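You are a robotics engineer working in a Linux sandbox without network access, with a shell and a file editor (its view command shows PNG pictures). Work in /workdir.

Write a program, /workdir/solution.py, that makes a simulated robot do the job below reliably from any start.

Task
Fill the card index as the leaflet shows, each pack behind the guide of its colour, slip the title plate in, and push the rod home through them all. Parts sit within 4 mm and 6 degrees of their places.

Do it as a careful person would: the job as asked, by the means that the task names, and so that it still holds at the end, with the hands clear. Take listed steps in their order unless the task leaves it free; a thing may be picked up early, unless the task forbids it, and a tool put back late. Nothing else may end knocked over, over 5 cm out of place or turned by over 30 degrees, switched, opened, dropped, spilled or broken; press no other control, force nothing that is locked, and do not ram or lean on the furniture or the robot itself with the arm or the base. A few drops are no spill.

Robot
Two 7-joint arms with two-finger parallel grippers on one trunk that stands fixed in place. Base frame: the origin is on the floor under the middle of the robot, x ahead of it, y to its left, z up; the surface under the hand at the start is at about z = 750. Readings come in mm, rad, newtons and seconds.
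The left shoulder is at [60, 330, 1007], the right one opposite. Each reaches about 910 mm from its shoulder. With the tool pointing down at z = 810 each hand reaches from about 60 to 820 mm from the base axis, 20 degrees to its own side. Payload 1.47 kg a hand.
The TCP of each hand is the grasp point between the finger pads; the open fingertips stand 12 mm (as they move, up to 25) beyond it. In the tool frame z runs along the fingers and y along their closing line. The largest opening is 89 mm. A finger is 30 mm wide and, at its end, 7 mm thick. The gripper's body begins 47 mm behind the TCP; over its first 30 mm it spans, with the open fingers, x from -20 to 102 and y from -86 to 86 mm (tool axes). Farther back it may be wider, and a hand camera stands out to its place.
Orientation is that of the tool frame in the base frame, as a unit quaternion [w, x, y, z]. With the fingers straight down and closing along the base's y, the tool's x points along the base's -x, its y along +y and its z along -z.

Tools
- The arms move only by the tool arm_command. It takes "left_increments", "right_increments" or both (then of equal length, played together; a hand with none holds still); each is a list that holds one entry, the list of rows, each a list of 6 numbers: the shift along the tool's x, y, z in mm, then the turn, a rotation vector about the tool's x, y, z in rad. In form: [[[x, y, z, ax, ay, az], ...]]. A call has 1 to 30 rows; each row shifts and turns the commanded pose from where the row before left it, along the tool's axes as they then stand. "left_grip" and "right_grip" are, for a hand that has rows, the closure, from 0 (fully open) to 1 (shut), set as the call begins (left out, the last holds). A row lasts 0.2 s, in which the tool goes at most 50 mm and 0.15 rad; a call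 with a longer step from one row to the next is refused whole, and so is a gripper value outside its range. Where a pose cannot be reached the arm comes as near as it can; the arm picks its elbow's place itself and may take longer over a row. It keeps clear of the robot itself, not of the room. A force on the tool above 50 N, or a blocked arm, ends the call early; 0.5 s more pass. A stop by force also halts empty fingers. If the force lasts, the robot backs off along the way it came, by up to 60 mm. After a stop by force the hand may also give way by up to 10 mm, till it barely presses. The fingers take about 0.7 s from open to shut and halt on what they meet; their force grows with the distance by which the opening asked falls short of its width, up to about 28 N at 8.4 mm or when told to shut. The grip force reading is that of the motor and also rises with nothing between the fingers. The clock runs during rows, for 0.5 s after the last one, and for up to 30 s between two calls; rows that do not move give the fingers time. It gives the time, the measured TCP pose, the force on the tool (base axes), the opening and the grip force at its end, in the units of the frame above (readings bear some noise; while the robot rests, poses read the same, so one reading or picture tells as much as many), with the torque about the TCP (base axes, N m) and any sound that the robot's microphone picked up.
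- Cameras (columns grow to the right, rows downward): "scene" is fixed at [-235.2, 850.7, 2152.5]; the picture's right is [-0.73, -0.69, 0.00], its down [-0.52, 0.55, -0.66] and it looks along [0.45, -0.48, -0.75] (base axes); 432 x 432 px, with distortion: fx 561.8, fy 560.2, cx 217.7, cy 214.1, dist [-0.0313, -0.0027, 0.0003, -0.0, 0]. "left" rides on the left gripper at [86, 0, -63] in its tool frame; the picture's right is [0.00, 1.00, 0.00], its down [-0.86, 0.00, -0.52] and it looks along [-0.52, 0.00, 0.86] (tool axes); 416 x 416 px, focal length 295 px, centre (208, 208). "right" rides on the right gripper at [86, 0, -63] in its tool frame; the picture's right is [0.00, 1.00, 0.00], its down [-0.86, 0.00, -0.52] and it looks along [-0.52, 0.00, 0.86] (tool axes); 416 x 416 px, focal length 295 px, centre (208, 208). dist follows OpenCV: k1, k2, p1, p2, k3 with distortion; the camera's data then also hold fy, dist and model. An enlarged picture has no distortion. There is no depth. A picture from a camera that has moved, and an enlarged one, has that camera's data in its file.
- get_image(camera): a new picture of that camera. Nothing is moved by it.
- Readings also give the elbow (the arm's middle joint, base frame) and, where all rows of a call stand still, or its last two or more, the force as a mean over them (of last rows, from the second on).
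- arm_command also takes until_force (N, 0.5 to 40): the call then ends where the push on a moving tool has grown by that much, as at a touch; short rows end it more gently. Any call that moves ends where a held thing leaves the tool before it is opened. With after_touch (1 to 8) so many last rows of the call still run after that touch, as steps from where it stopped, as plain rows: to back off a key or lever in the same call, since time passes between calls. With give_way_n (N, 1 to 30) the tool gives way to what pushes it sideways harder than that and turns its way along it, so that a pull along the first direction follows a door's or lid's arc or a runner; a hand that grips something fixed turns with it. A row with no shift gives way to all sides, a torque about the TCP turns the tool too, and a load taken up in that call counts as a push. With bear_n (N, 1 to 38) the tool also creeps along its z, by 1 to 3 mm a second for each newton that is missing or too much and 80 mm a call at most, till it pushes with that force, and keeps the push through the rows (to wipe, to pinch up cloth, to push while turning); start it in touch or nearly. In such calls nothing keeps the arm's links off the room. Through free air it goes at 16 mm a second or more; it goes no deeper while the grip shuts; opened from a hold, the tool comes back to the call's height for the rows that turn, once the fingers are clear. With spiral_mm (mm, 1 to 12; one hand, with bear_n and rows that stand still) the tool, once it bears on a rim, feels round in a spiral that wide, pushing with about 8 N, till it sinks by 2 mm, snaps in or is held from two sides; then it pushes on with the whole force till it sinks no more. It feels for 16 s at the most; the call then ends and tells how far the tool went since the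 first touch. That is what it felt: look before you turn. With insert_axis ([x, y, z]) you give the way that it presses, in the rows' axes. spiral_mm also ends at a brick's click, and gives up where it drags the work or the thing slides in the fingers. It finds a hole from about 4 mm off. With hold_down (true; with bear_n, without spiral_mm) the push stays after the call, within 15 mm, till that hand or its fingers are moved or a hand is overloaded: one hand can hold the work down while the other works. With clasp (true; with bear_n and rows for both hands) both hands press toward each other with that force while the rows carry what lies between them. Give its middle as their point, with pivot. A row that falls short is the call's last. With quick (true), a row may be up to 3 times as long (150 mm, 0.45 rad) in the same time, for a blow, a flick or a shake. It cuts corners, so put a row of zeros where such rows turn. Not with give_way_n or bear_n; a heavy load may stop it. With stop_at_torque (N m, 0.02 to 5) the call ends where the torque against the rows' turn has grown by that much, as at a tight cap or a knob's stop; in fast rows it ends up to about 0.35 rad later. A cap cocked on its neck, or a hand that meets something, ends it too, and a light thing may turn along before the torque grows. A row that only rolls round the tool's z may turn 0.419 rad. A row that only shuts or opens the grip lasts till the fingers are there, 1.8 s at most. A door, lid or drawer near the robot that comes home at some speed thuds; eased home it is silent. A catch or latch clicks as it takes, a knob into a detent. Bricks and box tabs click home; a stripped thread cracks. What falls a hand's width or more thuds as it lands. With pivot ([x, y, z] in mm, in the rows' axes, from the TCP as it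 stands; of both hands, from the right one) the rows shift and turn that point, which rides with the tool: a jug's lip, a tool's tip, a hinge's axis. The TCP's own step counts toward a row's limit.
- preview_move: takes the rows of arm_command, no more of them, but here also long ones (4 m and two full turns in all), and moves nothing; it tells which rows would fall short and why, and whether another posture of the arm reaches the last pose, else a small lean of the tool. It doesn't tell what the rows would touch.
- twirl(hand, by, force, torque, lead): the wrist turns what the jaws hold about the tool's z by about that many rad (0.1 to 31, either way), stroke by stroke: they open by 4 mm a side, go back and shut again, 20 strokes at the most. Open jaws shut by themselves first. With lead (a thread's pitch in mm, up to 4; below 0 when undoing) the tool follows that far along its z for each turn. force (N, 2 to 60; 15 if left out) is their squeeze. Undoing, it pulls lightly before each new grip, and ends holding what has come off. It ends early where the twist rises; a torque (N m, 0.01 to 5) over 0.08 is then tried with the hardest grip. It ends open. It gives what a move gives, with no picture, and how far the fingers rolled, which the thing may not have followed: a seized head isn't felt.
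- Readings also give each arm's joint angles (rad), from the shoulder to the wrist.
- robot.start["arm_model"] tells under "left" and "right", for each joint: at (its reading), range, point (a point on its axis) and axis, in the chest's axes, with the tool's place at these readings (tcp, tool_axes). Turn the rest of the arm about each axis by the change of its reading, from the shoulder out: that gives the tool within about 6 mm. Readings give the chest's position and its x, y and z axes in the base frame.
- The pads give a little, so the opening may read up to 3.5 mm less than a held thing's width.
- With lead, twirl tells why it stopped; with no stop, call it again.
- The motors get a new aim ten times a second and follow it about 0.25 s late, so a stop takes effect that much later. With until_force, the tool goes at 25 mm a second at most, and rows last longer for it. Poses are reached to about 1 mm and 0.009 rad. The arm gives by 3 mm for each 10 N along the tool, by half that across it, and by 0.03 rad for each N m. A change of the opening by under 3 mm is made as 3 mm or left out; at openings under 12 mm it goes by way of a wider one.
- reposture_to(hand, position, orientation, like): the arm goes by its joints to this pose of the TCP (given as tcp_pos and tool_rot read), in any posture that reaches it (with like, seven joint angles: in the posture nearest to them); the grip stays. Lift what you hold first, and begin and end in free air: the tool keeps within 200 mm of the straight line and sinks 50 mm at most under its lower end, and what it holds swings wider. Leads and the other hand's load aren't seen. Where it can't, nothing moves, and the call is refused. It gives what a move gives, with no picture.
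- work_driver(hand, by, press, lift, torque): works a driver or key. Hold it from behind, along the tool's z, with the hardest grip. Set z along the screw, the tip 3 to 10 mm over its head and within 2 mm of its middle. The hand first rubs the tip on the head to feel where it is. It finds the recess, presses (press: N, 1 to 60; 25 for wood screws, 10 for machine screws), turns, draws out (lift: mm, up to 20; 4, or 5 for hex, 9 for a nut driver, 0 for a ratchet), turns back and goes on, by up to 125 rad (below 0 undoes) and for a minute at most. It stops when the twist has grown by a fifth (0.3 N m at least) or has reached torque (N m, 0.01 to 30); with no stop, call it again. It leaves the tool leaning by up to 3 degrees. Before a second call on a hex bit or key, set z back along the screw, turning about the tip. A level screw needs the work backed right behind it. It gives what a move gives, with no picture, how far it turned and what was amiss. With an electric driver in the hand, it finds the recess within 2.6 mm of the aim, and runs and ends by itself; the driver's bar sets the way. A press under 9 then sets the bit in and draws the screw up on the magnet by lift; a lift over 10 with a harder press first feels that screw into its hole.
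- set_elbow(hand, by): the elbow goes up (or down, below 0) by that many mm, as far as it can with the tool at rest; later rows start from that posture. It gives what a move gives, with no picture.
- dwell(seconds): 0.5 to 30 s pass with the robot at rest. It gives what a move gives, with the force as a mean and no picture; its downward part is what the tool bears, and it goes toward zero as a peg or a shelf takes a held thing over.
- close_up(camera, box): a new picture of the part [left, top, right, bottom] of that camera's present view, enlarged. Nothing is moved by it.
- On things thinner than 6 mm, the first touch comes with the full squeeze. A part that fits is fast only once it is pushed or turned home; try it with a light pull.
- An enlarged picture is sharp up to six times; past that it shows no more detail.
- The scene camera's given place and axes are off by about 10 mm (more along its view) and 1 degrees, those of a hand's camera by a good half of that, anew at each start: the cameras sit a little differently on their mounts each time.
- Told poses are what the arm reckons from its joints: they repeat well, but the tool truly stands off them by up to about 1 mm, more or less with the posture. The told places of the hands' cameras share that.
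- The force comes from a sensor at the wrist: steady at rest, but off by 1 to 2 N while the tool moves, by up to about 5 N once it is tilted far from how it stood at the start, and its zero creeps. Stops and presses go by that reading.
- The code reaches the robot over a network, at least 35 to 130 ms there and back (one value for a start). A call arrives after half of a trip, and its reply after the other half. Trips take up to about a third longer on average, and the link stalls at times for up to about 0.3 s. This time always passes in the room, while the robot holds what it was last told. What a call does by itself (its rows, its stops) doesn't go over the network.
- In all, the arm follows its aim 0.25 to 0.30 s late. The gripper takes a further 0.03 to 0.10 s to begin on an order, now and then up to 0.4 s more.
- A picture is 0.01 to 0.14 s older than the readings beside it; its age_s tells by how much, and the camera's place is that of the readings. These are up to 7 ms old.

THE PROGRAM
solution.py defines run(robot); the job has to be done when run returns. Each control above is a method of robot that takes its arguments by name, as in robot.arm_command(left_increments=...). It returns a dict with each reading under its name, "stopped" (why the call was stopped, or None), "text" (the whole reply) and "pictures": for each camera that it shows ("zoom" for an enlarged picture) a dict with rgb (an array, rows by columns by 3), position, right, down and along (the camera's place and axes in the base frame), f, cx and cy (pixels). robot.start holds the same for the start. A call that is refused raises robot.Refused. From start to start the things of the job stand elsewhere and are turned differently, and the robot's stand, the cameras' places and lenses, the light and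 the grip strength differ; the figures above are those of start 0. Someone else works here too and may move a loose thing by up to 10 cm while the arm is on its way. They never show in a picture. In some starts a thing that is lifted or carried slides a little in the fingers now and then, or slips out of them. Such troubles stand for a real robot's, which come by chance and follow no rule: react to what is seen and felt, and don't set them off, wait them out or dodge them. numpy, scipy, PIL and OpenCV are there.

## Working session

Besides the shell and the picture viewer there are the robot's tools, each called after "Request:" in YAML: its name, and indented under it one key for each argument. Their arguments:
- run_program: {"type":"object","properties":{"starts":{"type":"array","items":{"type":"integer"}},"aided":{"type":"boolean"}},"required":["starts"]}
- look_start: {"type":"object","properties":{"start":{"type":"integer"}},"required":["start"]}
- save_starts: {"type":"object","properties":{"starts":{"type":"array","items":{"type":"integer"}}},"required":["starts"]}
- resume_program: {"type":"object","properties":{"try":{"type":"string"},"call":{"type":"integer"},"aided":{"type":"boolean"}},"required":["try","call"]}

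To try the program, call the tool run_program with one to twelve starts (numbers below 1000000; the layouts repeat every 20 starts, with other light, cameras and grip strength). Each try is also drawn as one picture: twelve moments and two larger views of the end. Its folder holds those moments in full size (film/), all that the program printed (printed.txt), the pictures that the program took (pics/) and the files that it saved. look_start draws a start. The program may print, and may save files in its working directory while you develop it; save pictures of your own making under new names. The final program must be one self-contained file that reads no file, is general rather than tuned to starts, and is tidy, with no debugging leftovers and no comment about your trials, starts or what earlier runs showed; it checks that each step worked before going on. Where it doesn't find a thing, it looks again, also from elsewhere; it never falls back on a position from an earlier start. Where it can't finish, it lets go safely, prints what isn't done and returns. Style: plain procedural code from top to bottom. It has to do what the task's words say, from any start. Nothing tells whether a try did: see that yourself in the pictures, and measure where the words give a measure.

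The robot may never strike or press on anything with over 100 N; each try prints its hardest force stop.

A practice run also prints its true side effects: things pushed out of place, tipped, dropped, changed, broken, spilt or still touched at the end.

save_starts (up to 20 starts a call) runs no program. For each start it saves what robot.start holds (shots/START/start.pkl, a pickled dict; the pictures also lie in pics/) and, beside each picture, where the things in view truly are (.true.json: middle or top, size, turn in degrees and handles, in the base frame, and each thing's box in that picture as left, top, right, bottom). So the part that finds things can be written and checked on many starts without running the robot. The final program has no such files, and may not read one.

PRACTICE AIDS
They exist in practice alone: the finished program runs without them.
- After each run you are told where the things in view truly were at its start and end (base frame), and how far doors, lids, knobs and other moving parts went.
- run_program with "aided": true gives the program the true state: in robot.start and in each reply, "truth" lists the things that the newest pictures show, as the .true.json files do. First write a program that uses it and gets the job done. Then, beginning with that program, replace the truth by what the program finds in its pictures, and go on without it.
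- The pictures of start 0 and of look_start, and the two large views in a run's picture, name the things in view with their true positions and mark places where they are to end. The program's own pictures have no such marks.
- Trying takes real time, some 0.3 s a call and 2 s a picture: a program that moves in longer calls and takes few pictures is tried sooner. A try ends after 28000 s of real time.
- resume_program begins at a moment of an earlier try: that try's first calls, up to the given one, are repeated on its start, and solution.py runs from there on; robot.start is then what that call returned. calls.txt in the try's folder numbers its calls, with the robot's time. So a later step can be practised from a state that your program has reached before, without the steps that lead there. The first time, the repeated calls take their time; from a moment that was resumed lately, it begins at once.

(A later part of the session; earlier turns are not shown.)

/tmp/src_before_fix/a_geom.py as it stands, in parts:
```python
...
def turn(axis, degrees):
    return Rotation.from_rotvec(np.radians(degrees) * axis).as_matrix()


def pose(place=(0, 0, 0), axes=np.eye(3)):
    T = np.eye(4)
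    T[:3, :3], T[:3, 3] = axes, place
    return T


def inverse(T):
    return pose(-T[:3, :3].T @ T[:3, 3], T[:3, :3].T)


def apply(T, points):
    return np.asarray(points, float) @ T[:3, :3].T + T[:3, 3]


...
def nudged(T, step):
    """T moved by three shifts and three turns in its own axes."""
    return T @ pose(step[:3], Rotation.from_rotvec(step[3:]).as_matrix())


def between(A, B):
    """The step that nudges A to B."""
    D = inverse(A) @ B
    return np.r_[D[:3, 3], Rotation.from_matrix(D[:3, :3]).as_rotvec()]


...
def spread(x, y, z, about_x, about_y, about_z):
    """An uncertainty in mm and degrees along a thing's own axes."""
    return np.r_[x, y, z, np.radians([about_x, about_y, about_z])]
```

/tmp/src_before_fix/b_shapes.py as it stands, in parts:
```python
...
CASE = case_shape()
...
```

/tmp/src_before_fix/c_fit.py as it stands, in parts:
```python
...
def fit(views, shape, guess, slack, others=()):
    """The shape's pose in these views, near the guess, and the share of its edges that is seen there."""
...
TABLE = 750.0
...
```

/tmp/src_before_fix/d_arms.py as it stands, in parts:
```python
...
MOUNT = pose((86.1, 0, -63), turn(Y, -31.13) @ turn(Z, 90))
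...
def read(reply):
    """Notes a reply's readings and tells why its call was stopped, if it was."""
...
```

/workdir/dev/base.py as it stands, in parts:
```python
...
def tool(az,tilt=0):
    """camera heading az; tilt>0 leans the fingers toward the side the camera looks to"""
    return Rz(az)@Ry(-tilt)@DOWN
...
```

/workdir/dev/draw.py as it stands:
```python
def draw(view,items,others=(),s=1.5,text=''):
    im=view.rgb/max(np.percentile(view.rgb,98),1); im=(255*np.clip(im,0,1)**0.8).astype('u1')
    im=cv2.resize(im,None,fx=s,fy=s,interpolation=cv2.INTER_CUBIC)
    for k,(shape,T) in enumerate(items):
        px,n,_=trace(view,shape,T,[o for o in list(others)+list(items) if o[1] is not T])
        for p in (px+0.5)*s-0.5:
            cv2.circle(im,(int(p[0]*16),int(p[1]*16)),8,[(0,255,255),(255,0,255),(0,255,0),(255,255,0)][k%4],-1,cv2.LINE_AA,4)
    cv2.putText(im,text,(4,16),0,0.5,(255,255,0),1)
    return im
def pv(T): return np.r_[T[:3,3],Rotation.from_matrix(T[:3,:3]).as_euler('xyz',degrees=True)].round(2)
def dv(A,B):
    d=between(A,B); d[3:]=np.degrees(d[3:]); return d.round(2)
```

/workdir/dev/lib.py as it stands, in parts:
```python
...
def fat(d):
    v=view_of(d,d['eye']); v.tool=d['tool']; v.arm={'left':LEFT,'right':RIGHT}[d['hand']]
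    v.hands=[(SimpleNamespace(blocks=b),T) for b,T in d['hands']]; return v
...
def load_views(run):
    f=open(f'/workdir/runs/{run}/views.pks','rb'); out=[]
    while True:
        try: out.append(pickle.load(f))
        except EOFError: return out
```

```bash
cd /workdir && sed -n 1,75p runs/060_start548/log.txt | cut -c1-200; grep -E "fit .* (case|guide)" runs/060_start548/log.txt | sed -n '14,200p' | cut -c1-150
```

```text
  match case 0.65 [581.52  -0.81 732.1    0.7    0.39  56.24]
  match case 0.64 [586.56 -13.67 761.02  -0.43  -0.37  56.58]
  fit 001 case r 0.83 d [-16.78 -11.34   8.54  -0.54   0.21  -0.15] at [581.62 -21.05 758.54  -0.54   0.21  56.08]
  fit 002 case r 0.54 d [-8.33 -1.96 11.47 -0.66 -0.48  0.1 ] at [578.51  -8.82 761.47  -0.66  -0.48  56.34]
  fit 003 case r 0.85 d [-2.88 -6.77  7.71  0.71 -0.32  0.35] at [585.54  -6.96 757.71   0.71  -0.33  56.58]
  fit 004 case r 0.8 d [-7.46  0.2   4.32  0.94  0.22  0.17] at [577.2   -6.9  754.32   0.94   0.22  56.41]
  fit 005 case l 0.84 d [  7.99 -15.04  -5.72  -0.76  -0.74  -0.83] at [601.23 -14.77 744.28  -0.75  -0.75  55.63]
  fit 006 case l 0.84 d [ 15.6   -1.59 -10.34   0.34  -0.99  -0.52] at [594.23  -1.   739.66   0.34  -0.99  55.93]
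  fit 007 case l 0.84 d [  4.79   9.3  -16.28   0.9    0.07  -0.63] at [579.18  -3.99 733.72   0.9    0.08  55.82]
  fit 008 case l 0.82 d [-10.84   3.08 -16.64   0.6    0.92  -0.97] at [575.72 -20.46 733.36   0.59   0.92  55.48]
  match rack 0.81 [375.61 445.07 749.73   0.06  -0.04   5.41]
  match sorter 0.51 [ 352.86 -220.95  750.46   -0.03    0.02  -15.11]
  match cradle 0.56 [ 520.96 -262.62  750.13   -0.12    0.11   -2.63]
  match back stop 0.71 [527.24 423.32 751.64   0.15  -0.01   3.51]
== turn_case call 45 t 69.7
  jaws 100.7 right 36 36.8 0.1 F [0.1 0.2 0. ]
  fit 009 case r 0.86 d [ 0.82  1.77  0.65  0.19 -0.14  0.64] at [583.13 -12.11 750.65   0.19  -0.14  56.41]
  fit 010 case r 0.8 d [-0.24 -0.65 -0.06  0.09 -0.07  0.05] at [583.54 -12.67 750.59   0.09  -0.07  56.46]
  settle right 1.3 [-0.38 -0.04 -0.29] 0.19 F [0.2 0.4 0.2] w 36.8 j3 0.035
  glide 109.6 right {'pace': 3, 'until_force': 4} miss [-0.16  0.17  0.29 -0.    0.   -0.19] F [0.3 0.4 0. ] w 36.8 False
  jaws 111.0 right 0 13.6 27.8 F [ 0.4 -0.1  0.2]
  glide 122.7 right {'pace': 4, 'until_force': 9} miss [ 0.5  -0.2  -1.   -0.34 -0.11 -0.23] F [ 0.7  0.8 -2.1] w 13.6 False
  jaws 123.9 right 36 36.4 0.0 F [0.2 0.5 0. ]
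  fit 011 case r 0.86 d [ 0.69  0.85  0.26  0.06 -0.01  0.91] at [380.85   7.31 750.26   0.06  -0.01 -89.09]
== back stop call 66 t 129.6
  jaws 135.9 right 89 88.8 0.0 F [ 0.   0.4 -0.2]
  jaws 137.9 left 28.0 28.8 0.0 F [-1.1  0.3 -0.1]
  fit 012 back stop l 0.79 d [-0.28 -0.54  0.01  0.04 -0.02 -0.14] at [526.99 422.76 750.01   0.04  -0.02   3.37]
  paint black 0.75
  fit 013 back stop l 0.83 d [-0.36  0.08  0.23  0.01  0.01  0.12] at [526.63 422.82 750.23   0.06  -0.01   3.49]
  paint black 0.71
  settle left 1.1 [ 0.23  0.48 -0.06] 0.24 F [-1.7  0.5  0. ] w 28.8 j3 -0.07
  glide 145.2 left {'pace': 3, 'until_force': 4} miss [ 0.46 -0.37 -0.42 -0.19  0.07 -0.13] F [-1.7  0.3  0. ] w 28.8 False
  jaws 146.4 left 0 14.0 27.9 F [-1.5  0.4  0.1]
  fit 014 case l 0.8 d [-0.91 -1.23  0.05  0.02 -0.02 -0.72] at [379.61   8.19 750.3    0.02  -0.02 -89.8 ]
  fit 015 case r 0.81 d [-0.24 -0.77 -0.27 -0.25 -0.01  0.73] at [378.84   8.43 750.03  -0.23  -0.02 -89.07]
  fit 016 back stop lr 0.79 d [-0.36  0.29 -0.4   0.2   0.29 -0.05] at [574.43  11.21 867.75   0.28   0.47 -88.97]
  glide 160.3 left {'pace': 5, 'until_force': 5} miss [ 0.13  1.1  -0.4   0.19  0.02  0.22] F [-0.7  0.  -0.2] w 14.0 False
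  fit 017 case l 0.8 d [ 0.4   0.17  0.02  0.1  -0.07  0.02] at [379.78   7.8  750.32   0.1   -0.07 -89.78]
  fit 018 case r 0.77 d [-0.62 -0.88 -0.34 -0.22  0.05  0.71] at [378.9    8.41 749.97  -0.12  -0.02 -89.07]
  fit 019 back stop lr 0.81 d [ 0.25  0.16 -0.11  0.14 -0.29 -0.09] at [570.39   9.66 815.8    0.36   2.97 -89.88]
  settle left 1.2 [-0.18  0.23 -0.24] 0.17 F [-0.6 -0.1 -0.8] w 14.0 j3 0.265
  glide 168.2 left {'pace': 2, 'until_force': 5} miss [ 0.12  0.05  0.09 -0.05 -0.1   0.13] F [-0.7  0.2 -0.4] w 14.0 False
  glide 170.6 left {'pace': 4, 'until_force': 7} miss [ 0.55  0.65 -0.29 -0.05 -0.1   0.13] F [-0.7  0.  -0.5] w 14.0 False
  jaws 171.9 left 23.0 23.7 0.1 F [-0.8  0.   0. ]
  fit 020 case r 0.79 d [-0.79 -1.76 -0.28 -0.21  0.08  0.46] at [378.01   8.58 750.04  -0.11   0.01 -89.32]
  fit 021 back stop r 0.82 d [ 0.14  0.03 -0.38 -0.07  0.57 -0.01] at [573.39   8.41 758.27   0.03   0.5  -89.79]
== orange pack call 102 t 180.5
  jaws 183.9 left 26.0 26.5 0.0 F [-0.7  0.4  0.1]
  fit 022 pack l 0.88 d [-0.08 -1.34  0.06 -0.1  -0.05  0.18] at [377.35 425.8  758.06  -0.1   -0.05   5.59]
  paint orange 0.86
  fit 023 pack l 0.73 d [-0.48  0.12  0.22  0.01  0.06  0.09] at [376.86 425.88 758.28  -0.09   0.01   5.68]
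  paint orange 0.8
  settle left 1.1 [0.44 0.11 0.22] 0.37 F [-0.7  0.2  0.5] w 26.5 j3 0.0
  glide 191.3 left {'pace': 3, 'until_force': 4} miss [ 0.53  0.13 -0.32 -0.02  0.34  0.18] F [-1.1  0.3  0.3] w 26.5 False
  jaws 192.5 left 0 12.0 27.5 F [-1.1  0.   0.2]
  fit 024 case l 0.77 d [ 0.27 -1.39  0.1   0.05 -0.09 -0.31] at [378.39   7.53 750.41   0.05  -0.09 -90.09]
  fit 025 case r 0.79 d [-0.95 -0.44 -0.74 -0.18  0.07  0.81] at [377.95   8.48 749.67  -0.13  -0.02 -89.28]
  fit 026 pack lr 0.8 d [-0.56 -0.03 -0.23  0.13  0.42 -0.04] at [554.17   8.72 869.77   0.13   0.25 -89.71]
  glide 207.1 left {'pace': 5, 'until_force': 5} miss [-0.73 -0.42  0.64  0.16 -0.06  0.07] F [-0.8  0.4 -0.5] w 12.0 False
  fit 027 case l 0.79 d [-0.84  0.49 -0.14  0.03 -0.05 -0.  ] at [378.88   8.36 750.28   0.03  -0.05 -90.1 ]
  fit 028 case r 0.78 d [ 0.08 -0.87 -0.59 -0.13  0.08  0.71] at [378.01   8.29 749.69  -0.11   0.03 -89.39]
  fit 029 pack lr 0.85 d [-0.14 -0.17 -0.14 -0.   -0.12 -0.04] at [552.59   9.35 815.49   0.16   3.21 -90.2 ]
  settle left 1.3 [ 0.08 -0.32  0.51] 0.18 F [-0.9  0.5 -0.8] w 12.0 j3 0.363
  glide 214.9 left {'pace': 2, 'until_force': 5} miss [-0.68  0.48 -0.06 -0.08  0.11 -0.1 ] F [ 0.1  0.2 -0.6] w 12.0 False
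  glide 216.8 left {'pace': 4, 'until_force': 7} miss [-0.48  0.28 -0.15 -0.24  0.11 -0.02] F [-0.8  0.3 -0.5] w 12.0 False
  jaws 218.0 left 21.0 21.6 0.0 F [-0.7  0.2  0.3]
  fit 030 case r 0.79 d [-0.22 -1.21 -0.6  -0.17  0.06  0.69] at [377.67   8.58 749.67  -0.14   0.01 -89.4 ]
  fit 031 pack r 0.75 d [-0.75 -0.01 -0.01  0.03 -0.12 -0.01] at [552.66   8.83 758.35   0.05  -0.17 -90.1 ]
== orange guide call 136 t 226.4
  jaws 233.7 left 89 88.8 0.0 F [-1.1  0.   0.4]
  jaws 235.3 right 16.4 17.6 0.1 F [-0.1  0.7 -0.1]
  fit 032 orange guide r 0.8 d [ 1.53  2.32 -0.    0.12  0.02  0.07] at [ 354.95 -219.11  758.      0.12    0.02  -15.04]
  paint orange 0.61
  fit 033 orange guide r 0.74 d [-1.56  0.19  0.07  0.02 -0.   -0.07] at [ 353.49 -218.52  758.06    0.14    0.02  -15.11]
  fit 017 case l 0.8 d [ 0.4   0.17  0.02  0.1  -0.07  0.02] at [379.78   7.8  750.32   0.1   -0.07 -89.78]
  fit 018 case r 0.77 d [-0.62 -0.88 -0.34 -0.22  0.05  0.71] at [378.9    8.41 749.97  -0.12  -0.02 -89.07]
  fit 020 case r 0.79 d [-0.79 -1.76 -0.28 -0.21  0.08  0.46] at [378.01   8.58 750.04  -0.11   0.01 -89.32]
  fit 024 case l 0.77 d [ 0.27 -1.39  0.1   0.05 -0.09 -0.31] at [378.39   7.53 750.41   0.05  -0.09 -90.09]
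  fit 025 case r 0.79 d [-0.95 -0.44 -0.74 -0.18  0.07  0.81] at [377.95   8.48 749.67  -0.13  -0.02 -89.28]
  fit 027 case l 0.79 d [-0.84  0.49 -0.14  0.03 -0.05 -0.  ] at [378.88   8.36 750.28   0.03  -0.05 -90.1 ]
  fit 028 case r 0.78 d [ 0.08 -0.87 -0.59 -0.13  0.08  0.71] at [378.01   8.29 749.69  -0.11   0.03 -89.39]
  fit 030 case r 0.79 d [-0.22 -1.21 -0.6  -0.17  0.06  0.69] at [377.67   8.58 749.67  -0.14   0.01 -89.4 ]
  fit 032 orange guide r 0.8 d [ 1.53  2.32 -0.    0.12  0.02  0.07] at [ 354.95 -219.11  758.      0.12    0.02  -15.04]
  fit 033 orange guide r 0.74 d [-1.56  0.19  0.07  0.02 -0.   -0.07] at [ 353.49 -218.52  758.06    0.14    0.02  -15.11]
  fit 034 case r 0.83 d [ 1.64 -0.56  0.47  0.07  0.06  0.62] at [378.32   6.73 750.75   0.07   0.06 -89.48]
  fit 035 case l 0.78 d [-1.23  0.69 -0.3  -0.1   0.07 -0.45] at [378.99   7.96 750.45  -0.03   0.12 -89.93]
  fit 036 orange guide rl 0.75 d [ 0.09  0.99  1.04  0.31 -0.29  0.31] at [539.19   8.11 870.65   0.47  -0.29 -89.69]
  fit 037 case r 0.81 d [ 0.15  0.22  0.12  0.02  0.14 -0.06] at [378.54   6.58 750.88   0.02   0.14 -89.54]
  fit 038 case l 0.78 d [-1.4   0.36 -0.41 -0.02 -0.01 -0.41] at [378.89   7.99 750.47   0.     0.13 -89.96]
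  fit 039 orange guide rl 0.72 d [-0.19  1.05 -0.25  0.25  0.24  0.33] at [537.87   7.95 815.56  -0.04   3.03 -89.28]
  fit 040 case l 0.79 d [-1.06  0.28 -0.39 -0.01 -0.01 -0.26] at [378.81   7.65 750.49   0.01   0.13 -89.8 ]
  fit 041 orange guide l 0.7 d [-0.15 -0.03 -0.59  0.04 -0.22  0.  ] at [538.3    7.99 758.36   0.06  -0.07 -89.54]
  fit 044 case l 0.81 d [-0.73 -0.34 -0.8   0.03 -0.08 -0.38] at [378.19   7.31 750.07   0.03  -0.08 -89.93]
  fit 045 case r 0.79 d [-0.64 -0.56 -0.32 -0.2   0.03  0.6 ] at [377.64   7.95 749.76  -0.17  -0.05 -89.33]
  fit 047 case l 0.8 d [-0.39 -0.01  0.32  0.03 -0.04 -0.02] at [378.18   7.7  750.4    0.03  -0.04 -89.95]
  fit 048 case r 0.78 d [-0.27 -0.54 -0.74 -0.19  0.02  0.63] at [377.64   7.98 749.66  -0.16  -0.03 -89.32]
  fit 050 case r 0.79 d [-0.29 -0.76 -0.59 -0.22  0.    0.47] at [377.42   7.99 749.8   -0.19  -0.04 -89.47]
  fit 052 green guide r 0.88 d [ 2.69  2.67 -0.01 -0.16  0.04  0.37] at [ 347.82 -249.97  757.99   -0.16    0.04  -14.73]
  fit 053 green guide r 0.76 d [-3.16  0.34  0.09  0.22 -0.   -0.26] at [ 344.85 -248.84  758.08    0.06    0.04  -14.99]
  fit 054 case r 0.85 d [ 1.12 -0.47  0.34  0.01  0.13  0.48] at [377.71   6.59 750.74   0.01   0.13 -89.47]
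  fit 055 case l 0.79 d [-0.93  0.47 -0.67 -0.14 -0.01 -0.41] at [378.18   7.52 750.07  -0.13   0.12 -89.88]
  fit 056 green guide rl 0.73 d [ 1.44  1.47 -0.36  0.62 -0.48  0.57] at [510.06   7.02 871.2    0.87  -0.08 -89.27]
  fit 057 case r 0.78 d [0.45 0.55 0.04 0.01 0.16 0.09] at [378.27   6.15 750.77   0.01   0.16 -89.38]
  fit 058 case l 0.78 d [-1.45 -0.08 -0.68 -0.11 -0.06 -0.5 ] at [378.17   7.59 750.1   -0.1    0.11 -89.88]
  fit 059 green guide rl 0.69 d [-0.2   1.47  0.17  0.52  0.09  0.37] at [510.35   8.21 816.44   0.73   3.18 -88.89]
  fit 060 case l 0.79 d [-0.39 -0.32 -0.64 -0.12 -0.04  0.06] at [377.94   6.54 750.13  -0.12   0.12 -89.31]
  fit 061 green guide l 0.73 d [-0.77  0.01  0.2  -0.04  0.24 -0.02] at [510.06   8.32 758.98  -0.04   0.41 -89.39]
  fit 064 case l 0.8 d [ 0.11 -0.12 -0.45  0.04 -0.09 -0.07] at [378.15   6.03 750.32   0.04  -0.09 -89.45]
  fit 065 case r 0.8 d [-0.92 -0.56 -0.49 -0.23  0.03  0.57] at [377.58   6.95 749.84  -0.19  -0.05 -88.88]
  fit 067 case l 0.79 d [ 0.11 -0.28  0.03  0.01 -0.06  0.01] at [377.88   5.92 750.35   0.01  -0.06 -89.44]
  fit 068 case r 0.8 d [-1.   -0.3  -0.52 -0.17  0.03  0.53] at [377.57   6.92 749.83  -0.16  -0.02 -88.91]
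  fit 070 case r 0.81 d [-0.7  -0.45 -0.48 -0.19  0.01  0.53] at [377.42   6.62 749.87  -0.18  -0.05 -88.92]
  fit 072 pink guide r 0.83 d [ 0.7   2.73  0.02 -0.21  0.02  0.6 ] at [ 370.93 -156.71  758.02   -0.21    0.02  -14.5 ]
  fit 073 pink guide r 0.76 d [-1.21  0.47  0.05  0.33  0.03 -0.14] at [ 369.87 -155.95  758.06    0.12    0.04  -14.64]
  fit 074 case r 0.86 d [ 0.52 -0.11  0.2  -0.01  0.13  0.55] at [377.77   5.41 750.55  -0.01   0.13 -88.9 ]
  fit 075 case l 0.8 d [-0.41  0.15 -0.52 -0.1  -0.08 -0.51] at [377.92   5.82 750.03  -0.12   0.05 -89.41]
  fit 076 pink guide rl 0.77 d [0.07 1.13 0.79 0.34 0.06 0.58] at [482.48   7.04 870.89   0.51   0.06 -89.01]
  fit 077 case r 0.84 d [ 0.09  0.35  0.31 -0.05  0.23 -0.03] at [378.13   5.32 750.86  -0.05   0.23 -88.93]
  fit 078 case l 0.79 d [-0.42 -0.31 -0.74 -0.05 -0.19 -0.43] at [377.81   5.74 750.13  -0.1    0.05 -89.36]
  fit 079 pink guide rl 0.71 d [ 0.14  1.22 -0.41  0.36 -0.14  0.46] at [481.91   7.99 815.54   0.49   3.08 -88.65]
  fit 080 case l 0.81 d [-0.19 -0.49 -0.72 -0.09 -0.19 -0.35] at [377.63   5.5  750.14  -0.15   0.04 -89.27]
  fit 081 pink guide l 0.7 d [-0.99 -0.01  0.19 -0.01  0.32 -0.03] at [481.89   8.23 758.97  -0.06   0.55 -88.95]
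  fit 084 case l 0.75 d [ 0.09 -0.59 -0.33 -0.04 -0.08 -0.53] at [377.54   5.22 750.53  -0.04  -0.08 -89.46]
  fit 085 case r 0.82 d [-1.51 -0.65 -0.61 -0.15  0.12  0.7 ] at [376.87   6.72 749.92  -0.19   0.05 -88.76]
  fit 087 case l 0.8 d [-0.37  0.58 -0.16  0.06 -0.05  0.1 ] at [378.11   5.6  750.38   0.06  -0.05 -89.36]
  fit 088 case r 0.81 d [-0.56 -1.13 -0.5  -0.17 -0.03  0.58] at [376.97   6.15 749.88  -0.11  -0.07 -88.78]
  fit 090 case r 0.83 d [-0.37 -1.08 -0.52 -0.16 -0.05  0.62] at [377.03   5.96 749.85  -0.1   -0.09 -88.74]
  fit 092 blue guide r 0.93 d [ 0.21  3.38  0.02 -0.23  0.01  0.75] at [ 328.93 -310.42  758.02   -0.23    0.01  -14.35]
  fit 093 blue guide r 0.75 d [-0.05  0.14  0.04  0.25  0.01 -0.17] at [ 328.91 -310.27  758.06    0.02    0.02  -14.52]
  fit 094 case r 0.8 d [ 0.85 -0.5   0.04 -0.09  0.11  0.63] at [377.63   4.75 750.41  -0.09   0.11 -88.73]
  fit 095 case l 0.82 d [-1.21  0.07 -0.3  -0.1  -0.05 -0.43] at [377.67   5.96 750.12  -0.19   0.06 -89.16]
  fit 096 blue guide rl 0.77 d [0.59 1.79 0.24 0.62 0.04 0.63] at [455.03   5.49 870.44   0.7    0.11 -88.72]
  fit 097 case r 0.84 d [ 0.15  0.84  0.26  0.03  0.07 -0.04] at [378.47   4.62 750.68   0.03   0.07 -88.77]
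  fit 098 case l 0.82 d [-1.46 -0.58 -0.61 -0.06  0.08 -0.39] at [377.86   6.06 750.07  -0.04   0.15 -89.16]
  fit 099 blue guide rl 0.69 d [ 0.04  1.63  0.83  0.42 -0.27  0.48] at [453.83   6.71 817.1    0.48   2.68 -88.39]
  fit 100 case l 0.83 d [-1.08 -0.79 -0.57 -0.17  0.04 -0.19] at [377.66   5.68 750.11  -0.15   0.11 -88.96]
  fit 101 blue guide l 0.67 d [-1.04 -0.05 -0.21  0.07  0.91 -0.04] at [454.18   7.27 758.5    0.09   0.98 -88.81]
  fit 104 case l 0.81 d [-0.67 -0.34 -0.62  0.03 -0.05 -0.44] at [378.11   5.28 750.06   0.03  -0.05 -89.21]
  fit 105 case r 0.84 d [-0.53 -1.05 -0.16 -0.28  0.07  0.73] at [377.05   5.8  749.89  -0.25   0.02 -88.48]
  fit 107 case l 0.8 d [-0.17  0.02  0.    0.07 -0.04  0.12] at [378.13   5.45 750.06   0.07  -0.04 -89.1 ]
  fit 108 case r 0.82 d [-0.29 -1.1  -0.18 -0.19 -0.03  0.59] at [377.03   5.73 749.88  -0.12  -0.07 -88.51]
  fit 110 case r 0.82 d [-0.27 -1.13 -0.17 -0.3   0.06  0.64] at [377.     5.7  749.89  -0.23   0.02 -88.45]
  fit 112 yellow guide r 0.92 d [ 1.38  4.11  0.03 -0.03  0.02  1.17] at [ 363.61 -186.45  758.03   -0.03    0.02  -13.94]
  fit 113 yellow guide r 0.81 d [-2.   -0.44 -0.07 -0.01 -0.03  0.03] at [ 361.56 -186.39  757.97   -0.05   -0.    -13.91]
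  fit 114 case r 0.79 d [ 0.71 -0.17  0.4  -0.04  0.07  0.6 ] at [377.97   4.73 750.46  -0.04   0.07 -88.5 ]
  fit 115 case l 0.85 d [-0.9   0.14 -0.09 -0.05  0.02 -0.53] at [378.09   5.63 750.37  -0.09   0.09 -89.02]
  fit 116 yellow guide rl 0.75 d [-0.03  1.5   0.51  0.39  0.03  0.6 ] at [426.06   6.61 869.98   0.47   0.11 -88.58]
  fit 117 case r 0.82 d [ 0.65  0.56  0.55 -0.01  0.03  0.05] at [378.55   4.1  751.01  -0.01   0.03 -88.44]
  fit 118 case l 0.84 d [-1.54 -0.55 -0.46 -0.08  0.07 -0.57] at [377.96   5.63 750.55  -0.09   0.1  -89.01]
  fit 119 yellow guide rl 0.68 d [ 0.18  0.66  0.7  -0.25 -0.1   0.45] at [425.27   6.24 817.62  -0.26   3.09 -87.93]
  fit 120 case l 0.86 d [-1.17 -0.7  -0.51 -0.04  0.06 -0.14] at [377.81   5.25 750.5   -0.05   0.09 -88.58]
  fit 121 yellow guide l 0.71 d [-0.02  0.    0.9  -0.07  0.19  0.01] at [426.33   5.41 759.9   -0.08   0.22 -88.43]
  fit 124 case l 0.8 d [-0.72 -0.47 -0.59  0.03  0.03 -0.34] at [378.05   4.81 750.42   0.03   0.03 -88.78]
  fit 125 case r 0.86 d [-1.25 -1.11 -0.61 -0.18 -0.05  0.73] at [376.92   6.04 749.82  -0.15  -0.02 -88.05]
  fit 127 case l 0.76 d [ 0.05 -0.26 -0.39 -0.03 -0.05  0.06] at [377.8    4.76 750.03  -0.03  -0.05 -88.72]
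  fit 128 case r 0.84 d [-1.3  -1.06 -0.09 -0.18 -0.04  0.51] at [376.71   6.04 749.94  -0.21  -0.08 -88.21]
  fit 130 case r 0.85 d [-0.86 -0.96 -0.25 -0.16  0.01  0.79] at [376.82   5.6  749.78  -0.19  -0.04 -87.93]
  fit 132 grey guide r 0.85 d [-1.43  4.63  0.03 -0.09 -0.02  1.67] at [ 336.02 -277.89  758.03   -0.09   -0.01  -13.44]
  fit 133 grey guide r 0.83 d [ 0.32 -0.07  0.03  0.11  0.02  0.09] at [ 336.31 -278.03  758.07    0.02    0.    -13.35]
  fit 134 case r 0.69 d [ 0.97 -0.2   0.78 -0.09  0.01  0.72] at [377.62   3.79 750.81  -0.09   0.01 -88.  ]
  fit 135 case l 0.87 d [-0.27 -0.31 -1.   -0.02 -0.07 -0.56] at [377.3    4.04 749.82  -0.1   -0.06 -88.55]
  fit 136 grey guide rl 0.81 d [ 2.56  1.73 -0.08  0.45  0.05  0.74] at [397.97   2.23 870.37   0.21  -0.02 -88.12]
  fit 137 case r 0.68 d [ 0.46  0.89  0.18 -0.02  0.    0.06] at [378.52   3.35 750.99  -0.02   0.   -87.94]
  fit 138 case l 0.85 d [-0.82 -1.42 -0.91 -0.23  0.02 -0.58] at [377.08   4.12 750.07  -0.25   0.02 -88.52]
  fit 139 grey guide rl 0.66 d [-0.09  0.79  0.37 -0.17 -0.09  0.25] at [396.96   5.22 817.05  -0.18   2.97 -87.56]
  fit 140 case r 0.74 d [ 2.42 -1.08 -0.5  -0.1  -0.01  0.58] at [377.53   0.89 750.49  -0.1   -0.01 -87.36]
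  fit 141 case l 0.86 d [-0.77  0.57 -0.36  0.    0.   -0.46] at [378.07   1.69 750.13  -0.09  -0.   -87.83]
  fit 142 grey guide rl 0.71 d [ 0.77  0.97  0.26 -0.12 -0.45  0.82] at [398.2    2.66 871.17  -0.36  -0.23 -87.23]
  fit 143 case r 0.72 d [-0.12  0.86  0.21 -0.01 -0.    0.  ] at [378.39   1.05 750.7   -0.01  -0.   -87.36]
  fit 144 case l 0.84 d [-0.71 -0.37 -0.51 -0.02  0.03 -0.48] at [377.99   1.74 750.19  -0.03   0.03 -87.85]
  fit 145 grey guide rl 0.77 d [-0.02  1.11 -1.04  0.03 -0.07  0.64] at [396.8    1.28 814.48  -0.47  -3.04 -86.75]
  fit 146 case r 0.67 d [-1.23 -0.39 -0.09 -0.07 -0.   -0.06] at [377.94   2.26 750.61  -0.07  -0.   -87.43]
  fit 147 case l 0.86 d [-0.53 -0.92 -0.84 -0.15  0.04 -0.6 ] at [377.     2.75 749.77  -0.22   0.03 -88.03]
  fit 148 grey guide rl 0.71 d [ 1.35  1.05  2.12 -0.08 -1.01  0.78] at [398.72   0.85 872.78  -0.24  -1.07 -86.21]
  fit 149 case r 0.72 d [ 0.44  0.32  0.09 -0.02  0.   -0.05] at [378.28   1.84 750.7   -0.02   0.   -87.47]
  fit 150 case l 0.84 d [-1.08 -1.4  -0.75 -0.16  0.09 -0.55] at [376.84   2.85 749.95  -0.19   0.09 -88.02]
  fit 151 grey guide rl 0.74 d [ 0.12  1.16 -0.6   0.04  0.13  0.59] at [397.68   3.74 815.74   0.34   3.26 -86.81]
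  fit 152 case l 0.87 d [-0.61 -1.61 -0.73 -0.23  0.08 -0.26] at [376.65   2.38 749.97  -0.25   0.09 -87.74]
  fit 153 grey guide l 0.67 d [-0.03 -0.03 -0.54  0.03 -0.03 -0.01] at [398.04   2.74 758.15   0.    -0.02 -87.48]
  fit 156 case r 0.81 d [ 0.12 -0.39  0.38 -0.02  0.05  0.27] at [377.9    1.71 751.08  -0.02   0.05 -87.21]
  fit 157 case l 0.87 d [-0.59 -0.81 -1.24 -0.16  0.03 -0.62] at [377.06   2.26 749.84  -0.19   0.08 -87.83]
  fit 159 case r 0.82 d [ 0.17  0.15  0.53  0.03  0.16 -0.02] at [378.05   1.54 751.61   0.03   0.16 -87.23]
  fit 160 case l 0.88 d [-0.78 -0.97 -1.78 -0.19 -0.07 -0.61] at [377.04   2.28 749.84  -0.16   0.09 -87.84]
  fit 162 case l 0.86 d [-0.75 -0.91 -1.83 -0.16 -0.06 -0.59] at [377.11   2.25 749.78  -0.13   0.1  -87.82]
  fit 166 case l 0.8 d [-0.51 -0.24 -1.03  0.09 -0.29 -0.56] at [377.79   2.04 750.58   0.12  -0.13 -87.79]
  fit 167 case l 0.74 d [ 0.28 -0.35 -1.26 -0.01 -0.34 -0.55] at [377.71   1.25 750.35   0.02  -0.18 -87.78]
  fit 169 case l 0.79 d [-0.64 -0.32 -1.07  0.05 -0.25 -0.45] at [377.7    2.17 750.54   0.08  -0.09 -87.68]
  fit 170 case l 0.75 d [ 0.46  0.01 -1.03  0.   -0.36 -0.5 ] at [378.08   1.08 750.58   0.03  -0.19 -87.73]
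  fit 172 case l 0.77 d [ 0.22 -0.09 -1.53 -0.05 -0.28 -0.59] at [377.97   1.32 750.08  -0.02  -0.12 -87.82]
```

```bash
cd /workdir && cat > dev/t34.py <<'EOF'
import glob,re,numpy as np
np.set_printoptions(precision=2,suppress=True,linewidth=200)
rows=[]
for f in sorted(glob.glob('/workdir/runs/0[3-6]*_start*/log.txt')):
    L=open(f).read().split('\n'); F=[]
    for l in L:
        m=re.match(r'\s+fit \d+ (.*?) ([lr]+) ([\d.]+) d \[(.*?)\] at \[(.*?)\]',l)
        if m: F.append((m[1],m[2],float(m[3]),np.array(m[4].split(),float),np.array(m[5].split(),float)))
    own={'l':[],'r':[]}; mis=[]; ys={'l':[],'r':[]}; kinds={'l':set(),'r':set()}; cy=[]
    for i,x in enumerate(F):
        if x[1] in('lr','rl') and i>1 and F[i-1][0]=='case' and (x[0]=='pack' or 'guide' in x[0]):
            own[x[1][0]].append(x[3][5]); ys[x[1][0]].append(x[3][1]); kinds[x[1][0]].add(x[0][-4:])
            mis.append(F[i-1][3][5]*(1 if x[1]=='lr' else -1))
            if x[1]=='lr': cy.append(F[i-2][4][5])
    if len(own['l'])<8 or len(own['r'])<8: continue
    stops=sum('STOP' in l for l in L)
    l,r=np.median(own['l']),np.median(own['r'])
    rows.append((l,r,np.median(mis),np.std(own['l']),np.std(own['r']),np.median(ys['l']),np.median(ys['r']),cy[-1]-cy[0],stops))
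    print(f.split('/')[3][:14].ljust(14),np.array(rows[-1]),sorted(kinds['l']))
R=np.array(rows); print(R.mean(0),R.std(0)); print(np.corrcoef(R[:,1]-R[:,0],R[:,2])[0,1],np.polyfit(R[:,2],R[:,1]-R[:,0],1))
EOF
python3 dev/t34.py
```

```text
030_start211   [-0.12  0.    0.15  0.12  0.19 -0.03  0.11  0.64  3.  ] ['pack']
030_start212   [ 0.08 -0.06  0.2   0.07  0.17 -0.14  0.04 -0.36  9.  ] ['pack']
031_start214   [-0.01 -0.16 -0.02  0.09  0.24 -0.13  0.46  0.38  5.  ] ['pack']
031_start215   [-0.01  0.15  0.21  0.21  0.14  0.1   0.63  0.84  4.  ] ['pack', 'uide']
031_start217   [ 0.04  0.14  0.22  0.31  0.17 -0.03  0.4  -0.18  5.  ] ['pack', 'uide']
035_start219   [-0.1   0.14  0.07  0.1   0.14  0.06  0.12  0.11 10.  ] ['pack', 'uide']
035_start220   [-0.01 -0.04 -0.15  0.1   0.1  -0.1   0.13 -0.13  4.  ] ['pack', 'uide']
035_start223   [-0.1  -0.04  0.15  0.14  0.14 -0.02  0.11 -0.29  3.  ] ['pack']
039_start218   [ 0.08  0.02 -0.06  0.15  0.09 -0.03  0.2  -0.71  3.  ] ['pack', 'uide']
039_start219   [-0.2   0.1   0.23  0.18  0.11 -0.1  -0.01  0.21  3.  ] ['pack', 'uide']
039_start220   [-0.01 -0.04 -0.18  0.12  0.06 -0.03  0.1   0.74  5.  ] ['pack', 'uide']
039_start221   [ 0.1   0.07 -0.04  0.16  0.28  0.02  0.19  0.52  4.  ] ['pack', 'uide']
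039_start222   [-0.07  0.03  0.17  0.11  0.28 -0.12  0.24 -0.31  6.  ] ['pack', 'uide']
039_start223   [-0.06 -0.03 -0.05  0.14  0.09  0.03  0.2   0.03 17.  ] ['pack', 'uide']
040_start300   [ 0.   -0.01  0.01  0.14  0.22  0.03  0.03  3.61 32.  ] ['pack']
040_start301   [-0.06  0.03  0.08  0.08  0.13 -0.08  0.78  0.21  1.  ] ['pack']
040_start302   [ 0.03 -0.02  0.06  0.08  0.17 -0.14  0.13  0.    1.  ] ['pack']
040_start303   [ 0.03 -0.03 -0.03  0.14  0.27  0.01  0.07  2.09  3.  ] ['pack']
040_start304   [ 0.    0.09 -0.15  0.14  0.32 -0.08  0.15  1.12  7.  ] ['pack']
040_start305   [ 0.12 -0.04 -0.52  0.16  0.04  0.05  0.31 -0.01  2.  ] ['pack']
040_start306   [-0.03  0.02 -0.04  0.1   0.24 -0.09 -0.01 -0.08  1.  ] ['pack']
040_start307   [-0.06  0.04  0.16  0.11  0.08 -0.12  0.35 -0.34  1.  ] ['pack']
041_start303   [-0.03 -0.01  0.17  0.17  0.17 -0.15  0.05  3.91 22.  ] ['pack']
041_start304   [-0.03  0.04 -0.24  0.11  0.28  0.01  0.09  0.4  16.  ] ['pack']
042_start106   [-0.06 -0.04  0.2   0.1   0.2  -0.16  0.14  1.77 29.  ] ['pack']
042_start211   [-0.05  0.01  0.15  0.11  0.14 -0.31 -0.03  5.29 32.  ] ['pack']
042_start307   [-0.01  0.03  0.26  0.1   0.09 -0.1   0.07  0.9  24.  ] ['pack']
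043_start211   [-0.11  0.    0.19  0.06  0.11 -0.52  0.43  0.11  1.  ] ['pack']
043_start300   [-0.07  0.32  0.06  0.1   0.23 -0.07  0.47 -0.21  2.  ] ['pack']
043_start304   [-0.08  0.45 -0.01  0.11  0.4  -0.07  0.39  0.09  1.  ] ['pack']
043_start306   [ 0.03 -0.01  0.05  0.08  0.21 -0.14  0.19 -0.11  5.  ] ['pack', 'uide']
043_start308   [-0.08  0.01  0.23  0.07  0.12 -0.14  0.77 -0.22  4.  ] ['pack']
043_start309   [-0.01 -0.24 -0.46  0.09  0.15 -0.11 -0.28  0.35  5.  ] ['pack']
043_start310   [-0.01 -0.14  0.01  0.05  0.13 -0.13  0.55  0.07  1.  ] ['pack']
045_start311   [-0.27 -0.08  0.33  0.06  0.15 -0.23  0.35 -0.16  1.  ] ['pack']
045_start312   [ 0.11  0.04  0.12  0.21  0.06  0.14  0.76 -0.09  1.  ] ['pack']
045_start313   [-0.08  0.04 -0.18  0.06  0.16 -0.03  0.38 -0.24  3.  ] ['pack']
045_start314   [-0.11  0.06  0.04  0.06  0.36  0.02  0.24 -0.15  4.  ] ['pack']
045_start315   [-0.18  0.03  0.04  0.06  0.07 -0.17 -0.01 -1.5   5.  ] ['pack']
045_start316   [ 0.15 -0.01 -0.36  0.07  0.28  0.24  0.4   0.25  1.  ] ['pack']
045_start317   [-0.08  0.18  0.08  0.11  0.19 -0.12  0.88 -0.15  2.  ] ['pack']
045_start318   [ 0.05 -0.01 -0.24  0.09  0.09  0.19  0.91 -0.24  1.  ] ['pack']
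047_start502   [-0.1   0.22  0.01  0.12  0.24 -0.15  0.44 -0.06  1.  ] ['pack']
047_start519   [-0.09  0.11  0.38  0.07  0.19 -0.07  1.6   0.21  3.  ] ['pack']
060_start548   [-0.06  0.57  0.56  0.09  0.16 -0.28  1.15  1.37  3.  ] ['pack']
[-0.03  0.04  0.04  0.11  0.17 -0.07  0.33  0.44  6.58] [0.08 0.14 0.21 0.05 0.08 0.13 0.35 1.2  8.35]
0.5283018466501768 [0.44 0.06]
```

```bash
cd /workdir && nproc && ls runs/*/views.pks | wc -l && ls runs/*/views.pks | cut -d/ -f2 | tr '\n' ' ' && cat > dev/t35.py <<'EOF'
exec(open('/workdir/dev/lib.py').read())
import re
run='060_start548'
V=load_views(run)
for i,d in enumerate(V[:26]): print(i,d['hand'],round(d['f']),pv(d['tool']),len(d['hands']))
EOF
python3 dev/t35.py
```

```text
2
84
027_start102 027_start106 027_start109 027_start92 027_start95 027_start96 027_start97 027_start98 028_start201 028_start202 028_start203 028_start204 028_start205 028_start206 028_start207 028_start208 029_start201 030_start209 030_start210 030_start211 030_start212 031_start213 031_start214 031_start215 031_start216 031_start217 035_start218 035_start219 035_start220 035_start221 035_start222 035_start223 036_start222 037_start218 038_start218 039_start218 039_start219 039_start220 039_start221 039_start222 039_start223 040_start300 040_start301 040_start302 040_start303 040_start304 040_start305 040_start306 040_start307 041_start300 041_start303 041_start304 042_start106 042_start211 042_start300 042_start307 043_start211 043_start300 043_start304 043_start306 043_start308 043_start309 043_start310 044_start300 044_start304 044_start310 045_start311 045_start312 045_start313 045_start314 045_start315 045_start316 045_start317 045_start318 047_start502 047_start519 048_start519 049_start519 050_start519 051_start519 052_start519 053_start519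 057_start300 060_start548 0 right 295 [ 490.2  -369.   1180.3  -179.95  -34.91    0.22] 2
1 right 295 [ 490.3  -110.   1178.9  -179.95  -34.8     0.22] 2
2 left 295 [ 490.    370.3  1180.4   179.95  -35.02   -0.22] 2
3 left 295 [ 491.3   109.4  1179.6  -179.99  -35.02    0.36] 2
4 right 295 [ 441.9   -12.2   986.9  -160.44   -5.11  -75.79] 2
5 right 295 [ 493.     52.3  1005.4  -177.87  -19.96   -5.5 ] 2
6 right 295 [452.7  125.4  990.7  161.92  -8.08  66.41] 2
7 right 295 [374.   110.9  962.4  165.55  14.19 133.29] 2
8 left 295 [ 377.1    -7.    962.7  -165.49   14.04 -133.3 ] 2
9 left 295 [ 455.9   -21.5   991.1  -161.7    -8.19  -66.54] 2
10 left 295 [ 495.3    52.4  1005.1   178.03  -19.97    5.24] 2
11 left 295 [444.4  117.4  986.8  160.73  -4.89  75.9 ] 2
12 right 295 [467.5   -0.8  934.2  179.86   0.08 145.7 ] 2
13 right 295 [ 466.3     0.6   860.2  -179.97   -0.11  146.17] 2
14 right 295 [484.2   62.4  999.7  179.89  -0.    -0.23] 2
15 left 295 [ 520.6   423.7   912.6  -179.73  -17.86    3.44] 2
16 left 295 [ 520.1   422.3   857.1  -179.73  -17.86    3.44] 2
17 left 295 [ 573.9    18.    950.   -179.92  -17.82  -88.95] 2
18 right 513 [ 235.4     4.8  1002.9   179.81   22.85 -178.64] 2
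19 left 295 [ 569.9    12.7   898.4  -179.77  -15.03  -89.87] 2
20 right 607 [ 235.4     4.8  1002.9   179.81   22.85 -178.64] 2
21 right 709 [ 235.4     4.8  1002.9   179.81   22.85 -178.64] 2
22 left 295 [ 378.5   426.8   924.9  -179.76    0.22    5.5 ] 2
23 left 295 [ 377.1   425.9   869.4  -179.76    0.22    5.5 ] 2
24 left 295 [554.2    8.4  957.   180.    -0.16 -89.68] 2
25 right 509 [ 234.      3.8  1002.9   179.91   22.96 -178.15] 2
```

```bash
cd /workdir && cat > dev/t35.py <<'EOF'
exec(open('/workdir/dev/lib.py').read())
import re
MID=pose((0,107,40))
def solve(sight,C,mounts,arms,sp=spread(0.3,0.3,0.4,0.2,0.2,0.1)):
    def misfit(x):
        T=nudged(C,(x[0],x[1],0,0,0,x[2]))@MID
        return np.ravel([between(T,tool@nudged(MOUNT,x[3+6*arms.index(a):9+6*arms.index(a)])@seen)/sp*w for a,tool,seen,w in sight])
    x=least_squares(misfit,np.zeros(3+6*len(arms)),loss='soft_l1',x_scale='jac').x
    for i,a in enumerate(arms): mounts[a]=nudged(MOUNT,x[3+6*i:9+6*i])
    return nudged(C,(x[0],x[1],0,0,0,x[2]))
def sights(views,C,mounts,slack,th=0.55,w=1):
    out=[]
    for v in views:
        v.eye=v.tool@mounts[v.arm.name]
        T,q=fit([v],CASE,C,slack)
        if q>th: out.append((v.arm.name,v.tool,inverse(v.eye)@T@MID,w))
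    return out
WIDE=spread(7,7,7,1,1,2); NARROW=spread(2,2,2,.6,.6,.6)
def variants(V,C0):
    R={}; m={'left':MOUNT,'right':MOUNT}; C=C0; circ={'right':V[4:8],'left':V[8:12]}; over={'right':V[0:2],'left':V[2:4]}; n=[]
    for a in ('right','left'):
        s=sights(circ[a],C,m,WIDE); n.append(len(s)); C=solve(s,C,m,[a])
    R['now']=dict(m)
    S={a:sights(circ[a],C,m,NARROW) for a in m}; O={a:sights(over[a],C,m,NARROW,w=0.4) for a in m}
    n+=[len(S['right']),len(S['left']),len(O['right']),len(O['left'])]
    m1=dict(m)
    for a in m: solve(S[a],C,m1,[a])
    R['two']=m1; m2=dict(m); solve(S['left']+S['right'],C,m2,['left','right']); R['joint']=m2
    m3=dict(m); solve(S['left']+S['right']+O['left']+O['right'],C,m3,['left','right']); R['over']=m3
    return R,n,(C,S,O)
out={}
part=int(sys.argv[1])
for f in sorted(glob.glob('/workdir/runs/0[3-6]*/views.pks'))[part::2]:
    run=f.split('/')[3]; L=open(f'/workdir/runs/{run}/log.txt').read()
    ms=re.findall(r'match case ([\d.]+) \[(.*?)\]',L)[:2]
    if len(ms)<2 or '== pink guide' not in L or not L.lstrip().startswith('match case'): continue
    D=load_views(run)
    if [d['hand'][0] for d in D[:12]]!=list('rrllrrrrllll'): continue
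    p=np.array(max(ms,key=lambda m:float(m[0]))[1].split(),float); C0=pose((*p[:2],TABLE),turn(Z,p[5]))
    V=[fat(d) for d in D[:12]]
    R,n,keep=variants(V,C0)
    seg=L[L.index('== orange pack'):L.index('== pink pack')]
    cs=[np.array(x.split(),float) for x in re.findall(r'case l [\d.]+ d \[.*?\] at \[(.*?)\]',seg)]
    if np.ptp(cs,axis=0)[:2].max()>4: continue
    p=np.median(cs,axis=0); Cw=pose((*p[:2],TABLE),turn(Z,p[5]))
    pairs={'left':[],'right':[]}
    for i in range(20,len(D)-1):
        a,b=D[i],D[i+1]; loc=apply(inverse(Cw),a['tool'][:3,3])
        if a['f']<320 and b['f']>400 and a['hand']!=b['hand'] and abs(loc[0])<60 and 125<loc[1]<180 and a['tool'][2,2]<-0.99 and len(pairs[a['hand']])<4: pairs[a['hand']].append((fat(a),fat(b)))
    if min(map(len,pairs.values()))<3: continue
    res={}; work={}
    for name,m in R.items():
        y={}
        for h in pairs:
            Ts=[]
            for a,b in pairs[h]:
                for v in (a,b): v.eye=v.tool@m[v.arm.name]
                Ta=fit([a],CASE,Cw,spread(3,3,1,.15,.15,1.2))[0]; Tb=fit([b],CASE,Cw,spread(2.5,2.5,1.5,.3,.3,1.2))[0]
                Ts.append([dv(Cw,Ta),dv(Cw,Tb)])
                if name=='two': work.setdefault(h,[]).append([(v.arm.name,v.tool,inverse(v.eye)@T) for v,T in ((a,Ta),(b,Tb))])
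            y[h]=np.median(Ts,axis=0)
        res[name]=np.array([y['left'][0]-y['left'][1],y['right'][0]-y['right'][1],y['left'][0]-y['right'][0]])
    out[run]=dict(res=res,n=n,keep=keep,work=work,Cw=Cw,R=R)
    print(run.ljust(13),n,*[f'{k} {v[:,5]}' for k,v in res.items()],flush=True)
pickle.dump(out,open(f'/tmp/cal{part}.pkl','wb'))
EOF
export OMP_NUM_THREADS=1; (timeout 560 python3 dev/t35.py 0 > /tmp/c0.txt 2>&1 &); timeout 560 python3 dev/t35.py 1 > /tmp/c1.txt 2>&1; sleep 10; cat /tmp/c0.txt /tmp/c1.txt
```

```text
040_start300  [4, 4, 4, 4, 2, 2] now [-0.14 -0.04  0.56] two [-0.13 -0.05  0.57] joint [-0.04 -0.15  0.67] over [-0.07 -0.12  0.63]
040_start302  [4, 4, 4, 4, 2, 2] now [-0.12  0.05  0.03] two [-0.08  0.    0.07] joint [-0.05 -0.04  0.11] over [-0.12  0.01  0.06]
040_start304  [4, 4, 4, 4, 2, 2] now [ 0.14 -0.17  0.23] two [ 0.1  -0.14  0.2 ] joint [-0.03 -0.01  0.07] over [-0.05 -0.03  0.07]
040_start306  [4, 4, 4, 4, 2, 2] now [ 0.11 -0.08  0.09] two [ 0.12 -0.1   0.12] joint [ 0.14 -0.1   0.12] over [ 0.11 -0.11  0.12]
042_start211  [4, 4, 4, 4, 2, 2] now [-0.22  0.16 -0.18] two [-0.29  0.23 -0.25] joint [ 0.01 -0.08  0.08] over [-0.03 -0.04  0.07]
042_start307  [4, 4, 4, 4, 1, 2] now [-0.28  0.2  -0.26] two [-0.26  0.18 -0.24] joint [ 0.   -0.09  0.04] over [-0.02 -0.06  0.03]
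043_start300  [4, 4, 4, 4, 2, 2] now [-0.06 -0.03  0.07] two [-0.05 -0.04  0.07] joint [-0.02 -0.09  0.11] over [-0.06 -0.07  0.07]
043_start309  [4, 4, 4, 4, 2, 2] now [ 0.37 -0.44  0.74] two [ 0.35 -0.4   0.71] joint [-0.05  0.    0.28] over [-0.04 -0.04  0.3 ]
045_start312  [4, 4, 4, 4, 2, 2] now [-0.1   0.11 -0.05] two [-0.07  0.06  0.01] joint [ 0.   -0.04  0.1 ] over [ 0.02 -0.02  0.11]
045_start314  [4, 4, 4, 4, 2, 2] now [-0.17  0.03 -0.05] two [-0.18  0.03 -0.06] joint [-0.06 -0.08  0.06] over [-0.07 -0.07  0.07]
045_start316  [4, 4, 4, 4, 2, 2] now [ 0.33 -0.47  0.41] two [ 0.32 -0.46  0.39] joint [-0.03 -0.1   0.02] over [-0.02 -0.09  0.02]
045_start318  [4, 4, 4, 4, 1, 2] now [ 0.28 -0.27  0.39] two [ 0.1  -0.13  0.2 ] joint [-0.02 -0.03  0.09] over [ 0.01 -0.04  0.09]
047_start519  [4, 4, 4, 4, 2, 2] now [-0.35  0.36 -0.39] two [-0.36  0.39 -0.41] joint [ 0.06 -0.03  0.04] over [-0.01  0.    0.01]
060_start548  [3, 4, 4, 4, 2, 2] now [-0.67  0.45 -0.53] two [-0.4   0.18 -0.27] joint [-0.03 -0.19  0.11] over [-0.1  -0.15  0.09]
040_start301  [4, 4, 4, 4, 2, 2] now [-0.12  0.08 -0.23] two [-0.14  0.1  -0.25] joint [ 0.03 -0.08 -0.06] over [ 0.02 -0.09 -0.04]
040_start303  [4, 4, 4, 4, 2, 2] now [ 0.   -0.05  0.07] two [-0.04 -0.04  0.04] joint [ 0.   -0.07  0.07] over [-0.08 -0.04  0.04]
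040_start305  [4, 4, 4, 4, 2, 2] now [ 0.54 -0.51  0.62] two [ 0.48 -0.41  0.55] joint [0.07 0.   0.11] over [ 0.09 -0.06  0.15]
040_start307  [4, 4, 4, 4, 1, 2] now [-0.2   0.1  -0.08] two [-0.2   0.1  -0.08] joint [ 0.05 -0.16  0.2 ] over [ 0.02 -0.13  0.16]
042_start106  [4, 4, 4, 4, 2, 1] now [-0.28  0.2  -0.31] two [-0.29  0.21 -0.32] joint [-0.02 -0.04 -0.04] over [-0.06 -0.09 -0.02]
043_start211  [4, 4, 4, 4, 2, 2] now [-0.21  0.23 -0.21] two [-0.24  0.24 -0.23] joint [ 0.04 -0.05  0.08] over [-0.02 -0.01  0.05]
043_start304  [4, 4, 4, 4, 2, 2] now [-0.01 -0.08  0.04] two [-0.06 -0.04  0.01] joint [-0.04 -0.08  0.04] over [-0.08 -0.05  0.02]
043_start308  [4, 4, 4, 4, 2, 2] now [-0.29  0.24 -0.12] two [-0.22  0.16 -0.04] joint [ 0.01 -0.06  0.2 ] over [-0.08  0.02  0.12]
043_start310  [4, 4, 4, 4, 2, 2] now [-0.03 -0.03  0.  ] two [ 0.01 -0.07  0.05] joint [ 0.04 -0.08  0.07] over [ 0.03 -0.07  0.07]
045_start311  [4, 4, 4, 4, 2, 2] now [-0.41  0.32 -0.28] two [-0.36  0.28 -0.24] joint [-0.11  0.    0.05] over [-0.18  0.03  0.04]
045_start313  [4, 4, 4, 4, 2, 2] now [ 0.09 -0.34  0.24] two [ 0.11 -0.36  0.27] joint [-0.1  -0.14  0.04] over [-0.08 -0.12  0.03]
045_start315  [4, 4, 4, 4, 2, 2] now [-0.26  0.01 -0.01] two [-0.28  0.02 -0.02] joint [-0.17 -0.06  0.1 ] over [-0.22  0.02  0.03]
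045_start317  [4, 4, 4, 4, 1, 2] now [-0.12  0.08  0.01] two [-0.12  0.06  0.02] joint [-0.01 -0.04  0.12] over [-0.01 -0.02  0.11]
047_start502  [4, 4, 4, 4, 2, 2] now [-0.06 -0.06  0.03] two [-0.01 -0.1   0.07] joint [-0.08 -0.05  0.01] over [-0.14 -0.01 -0.04]
```

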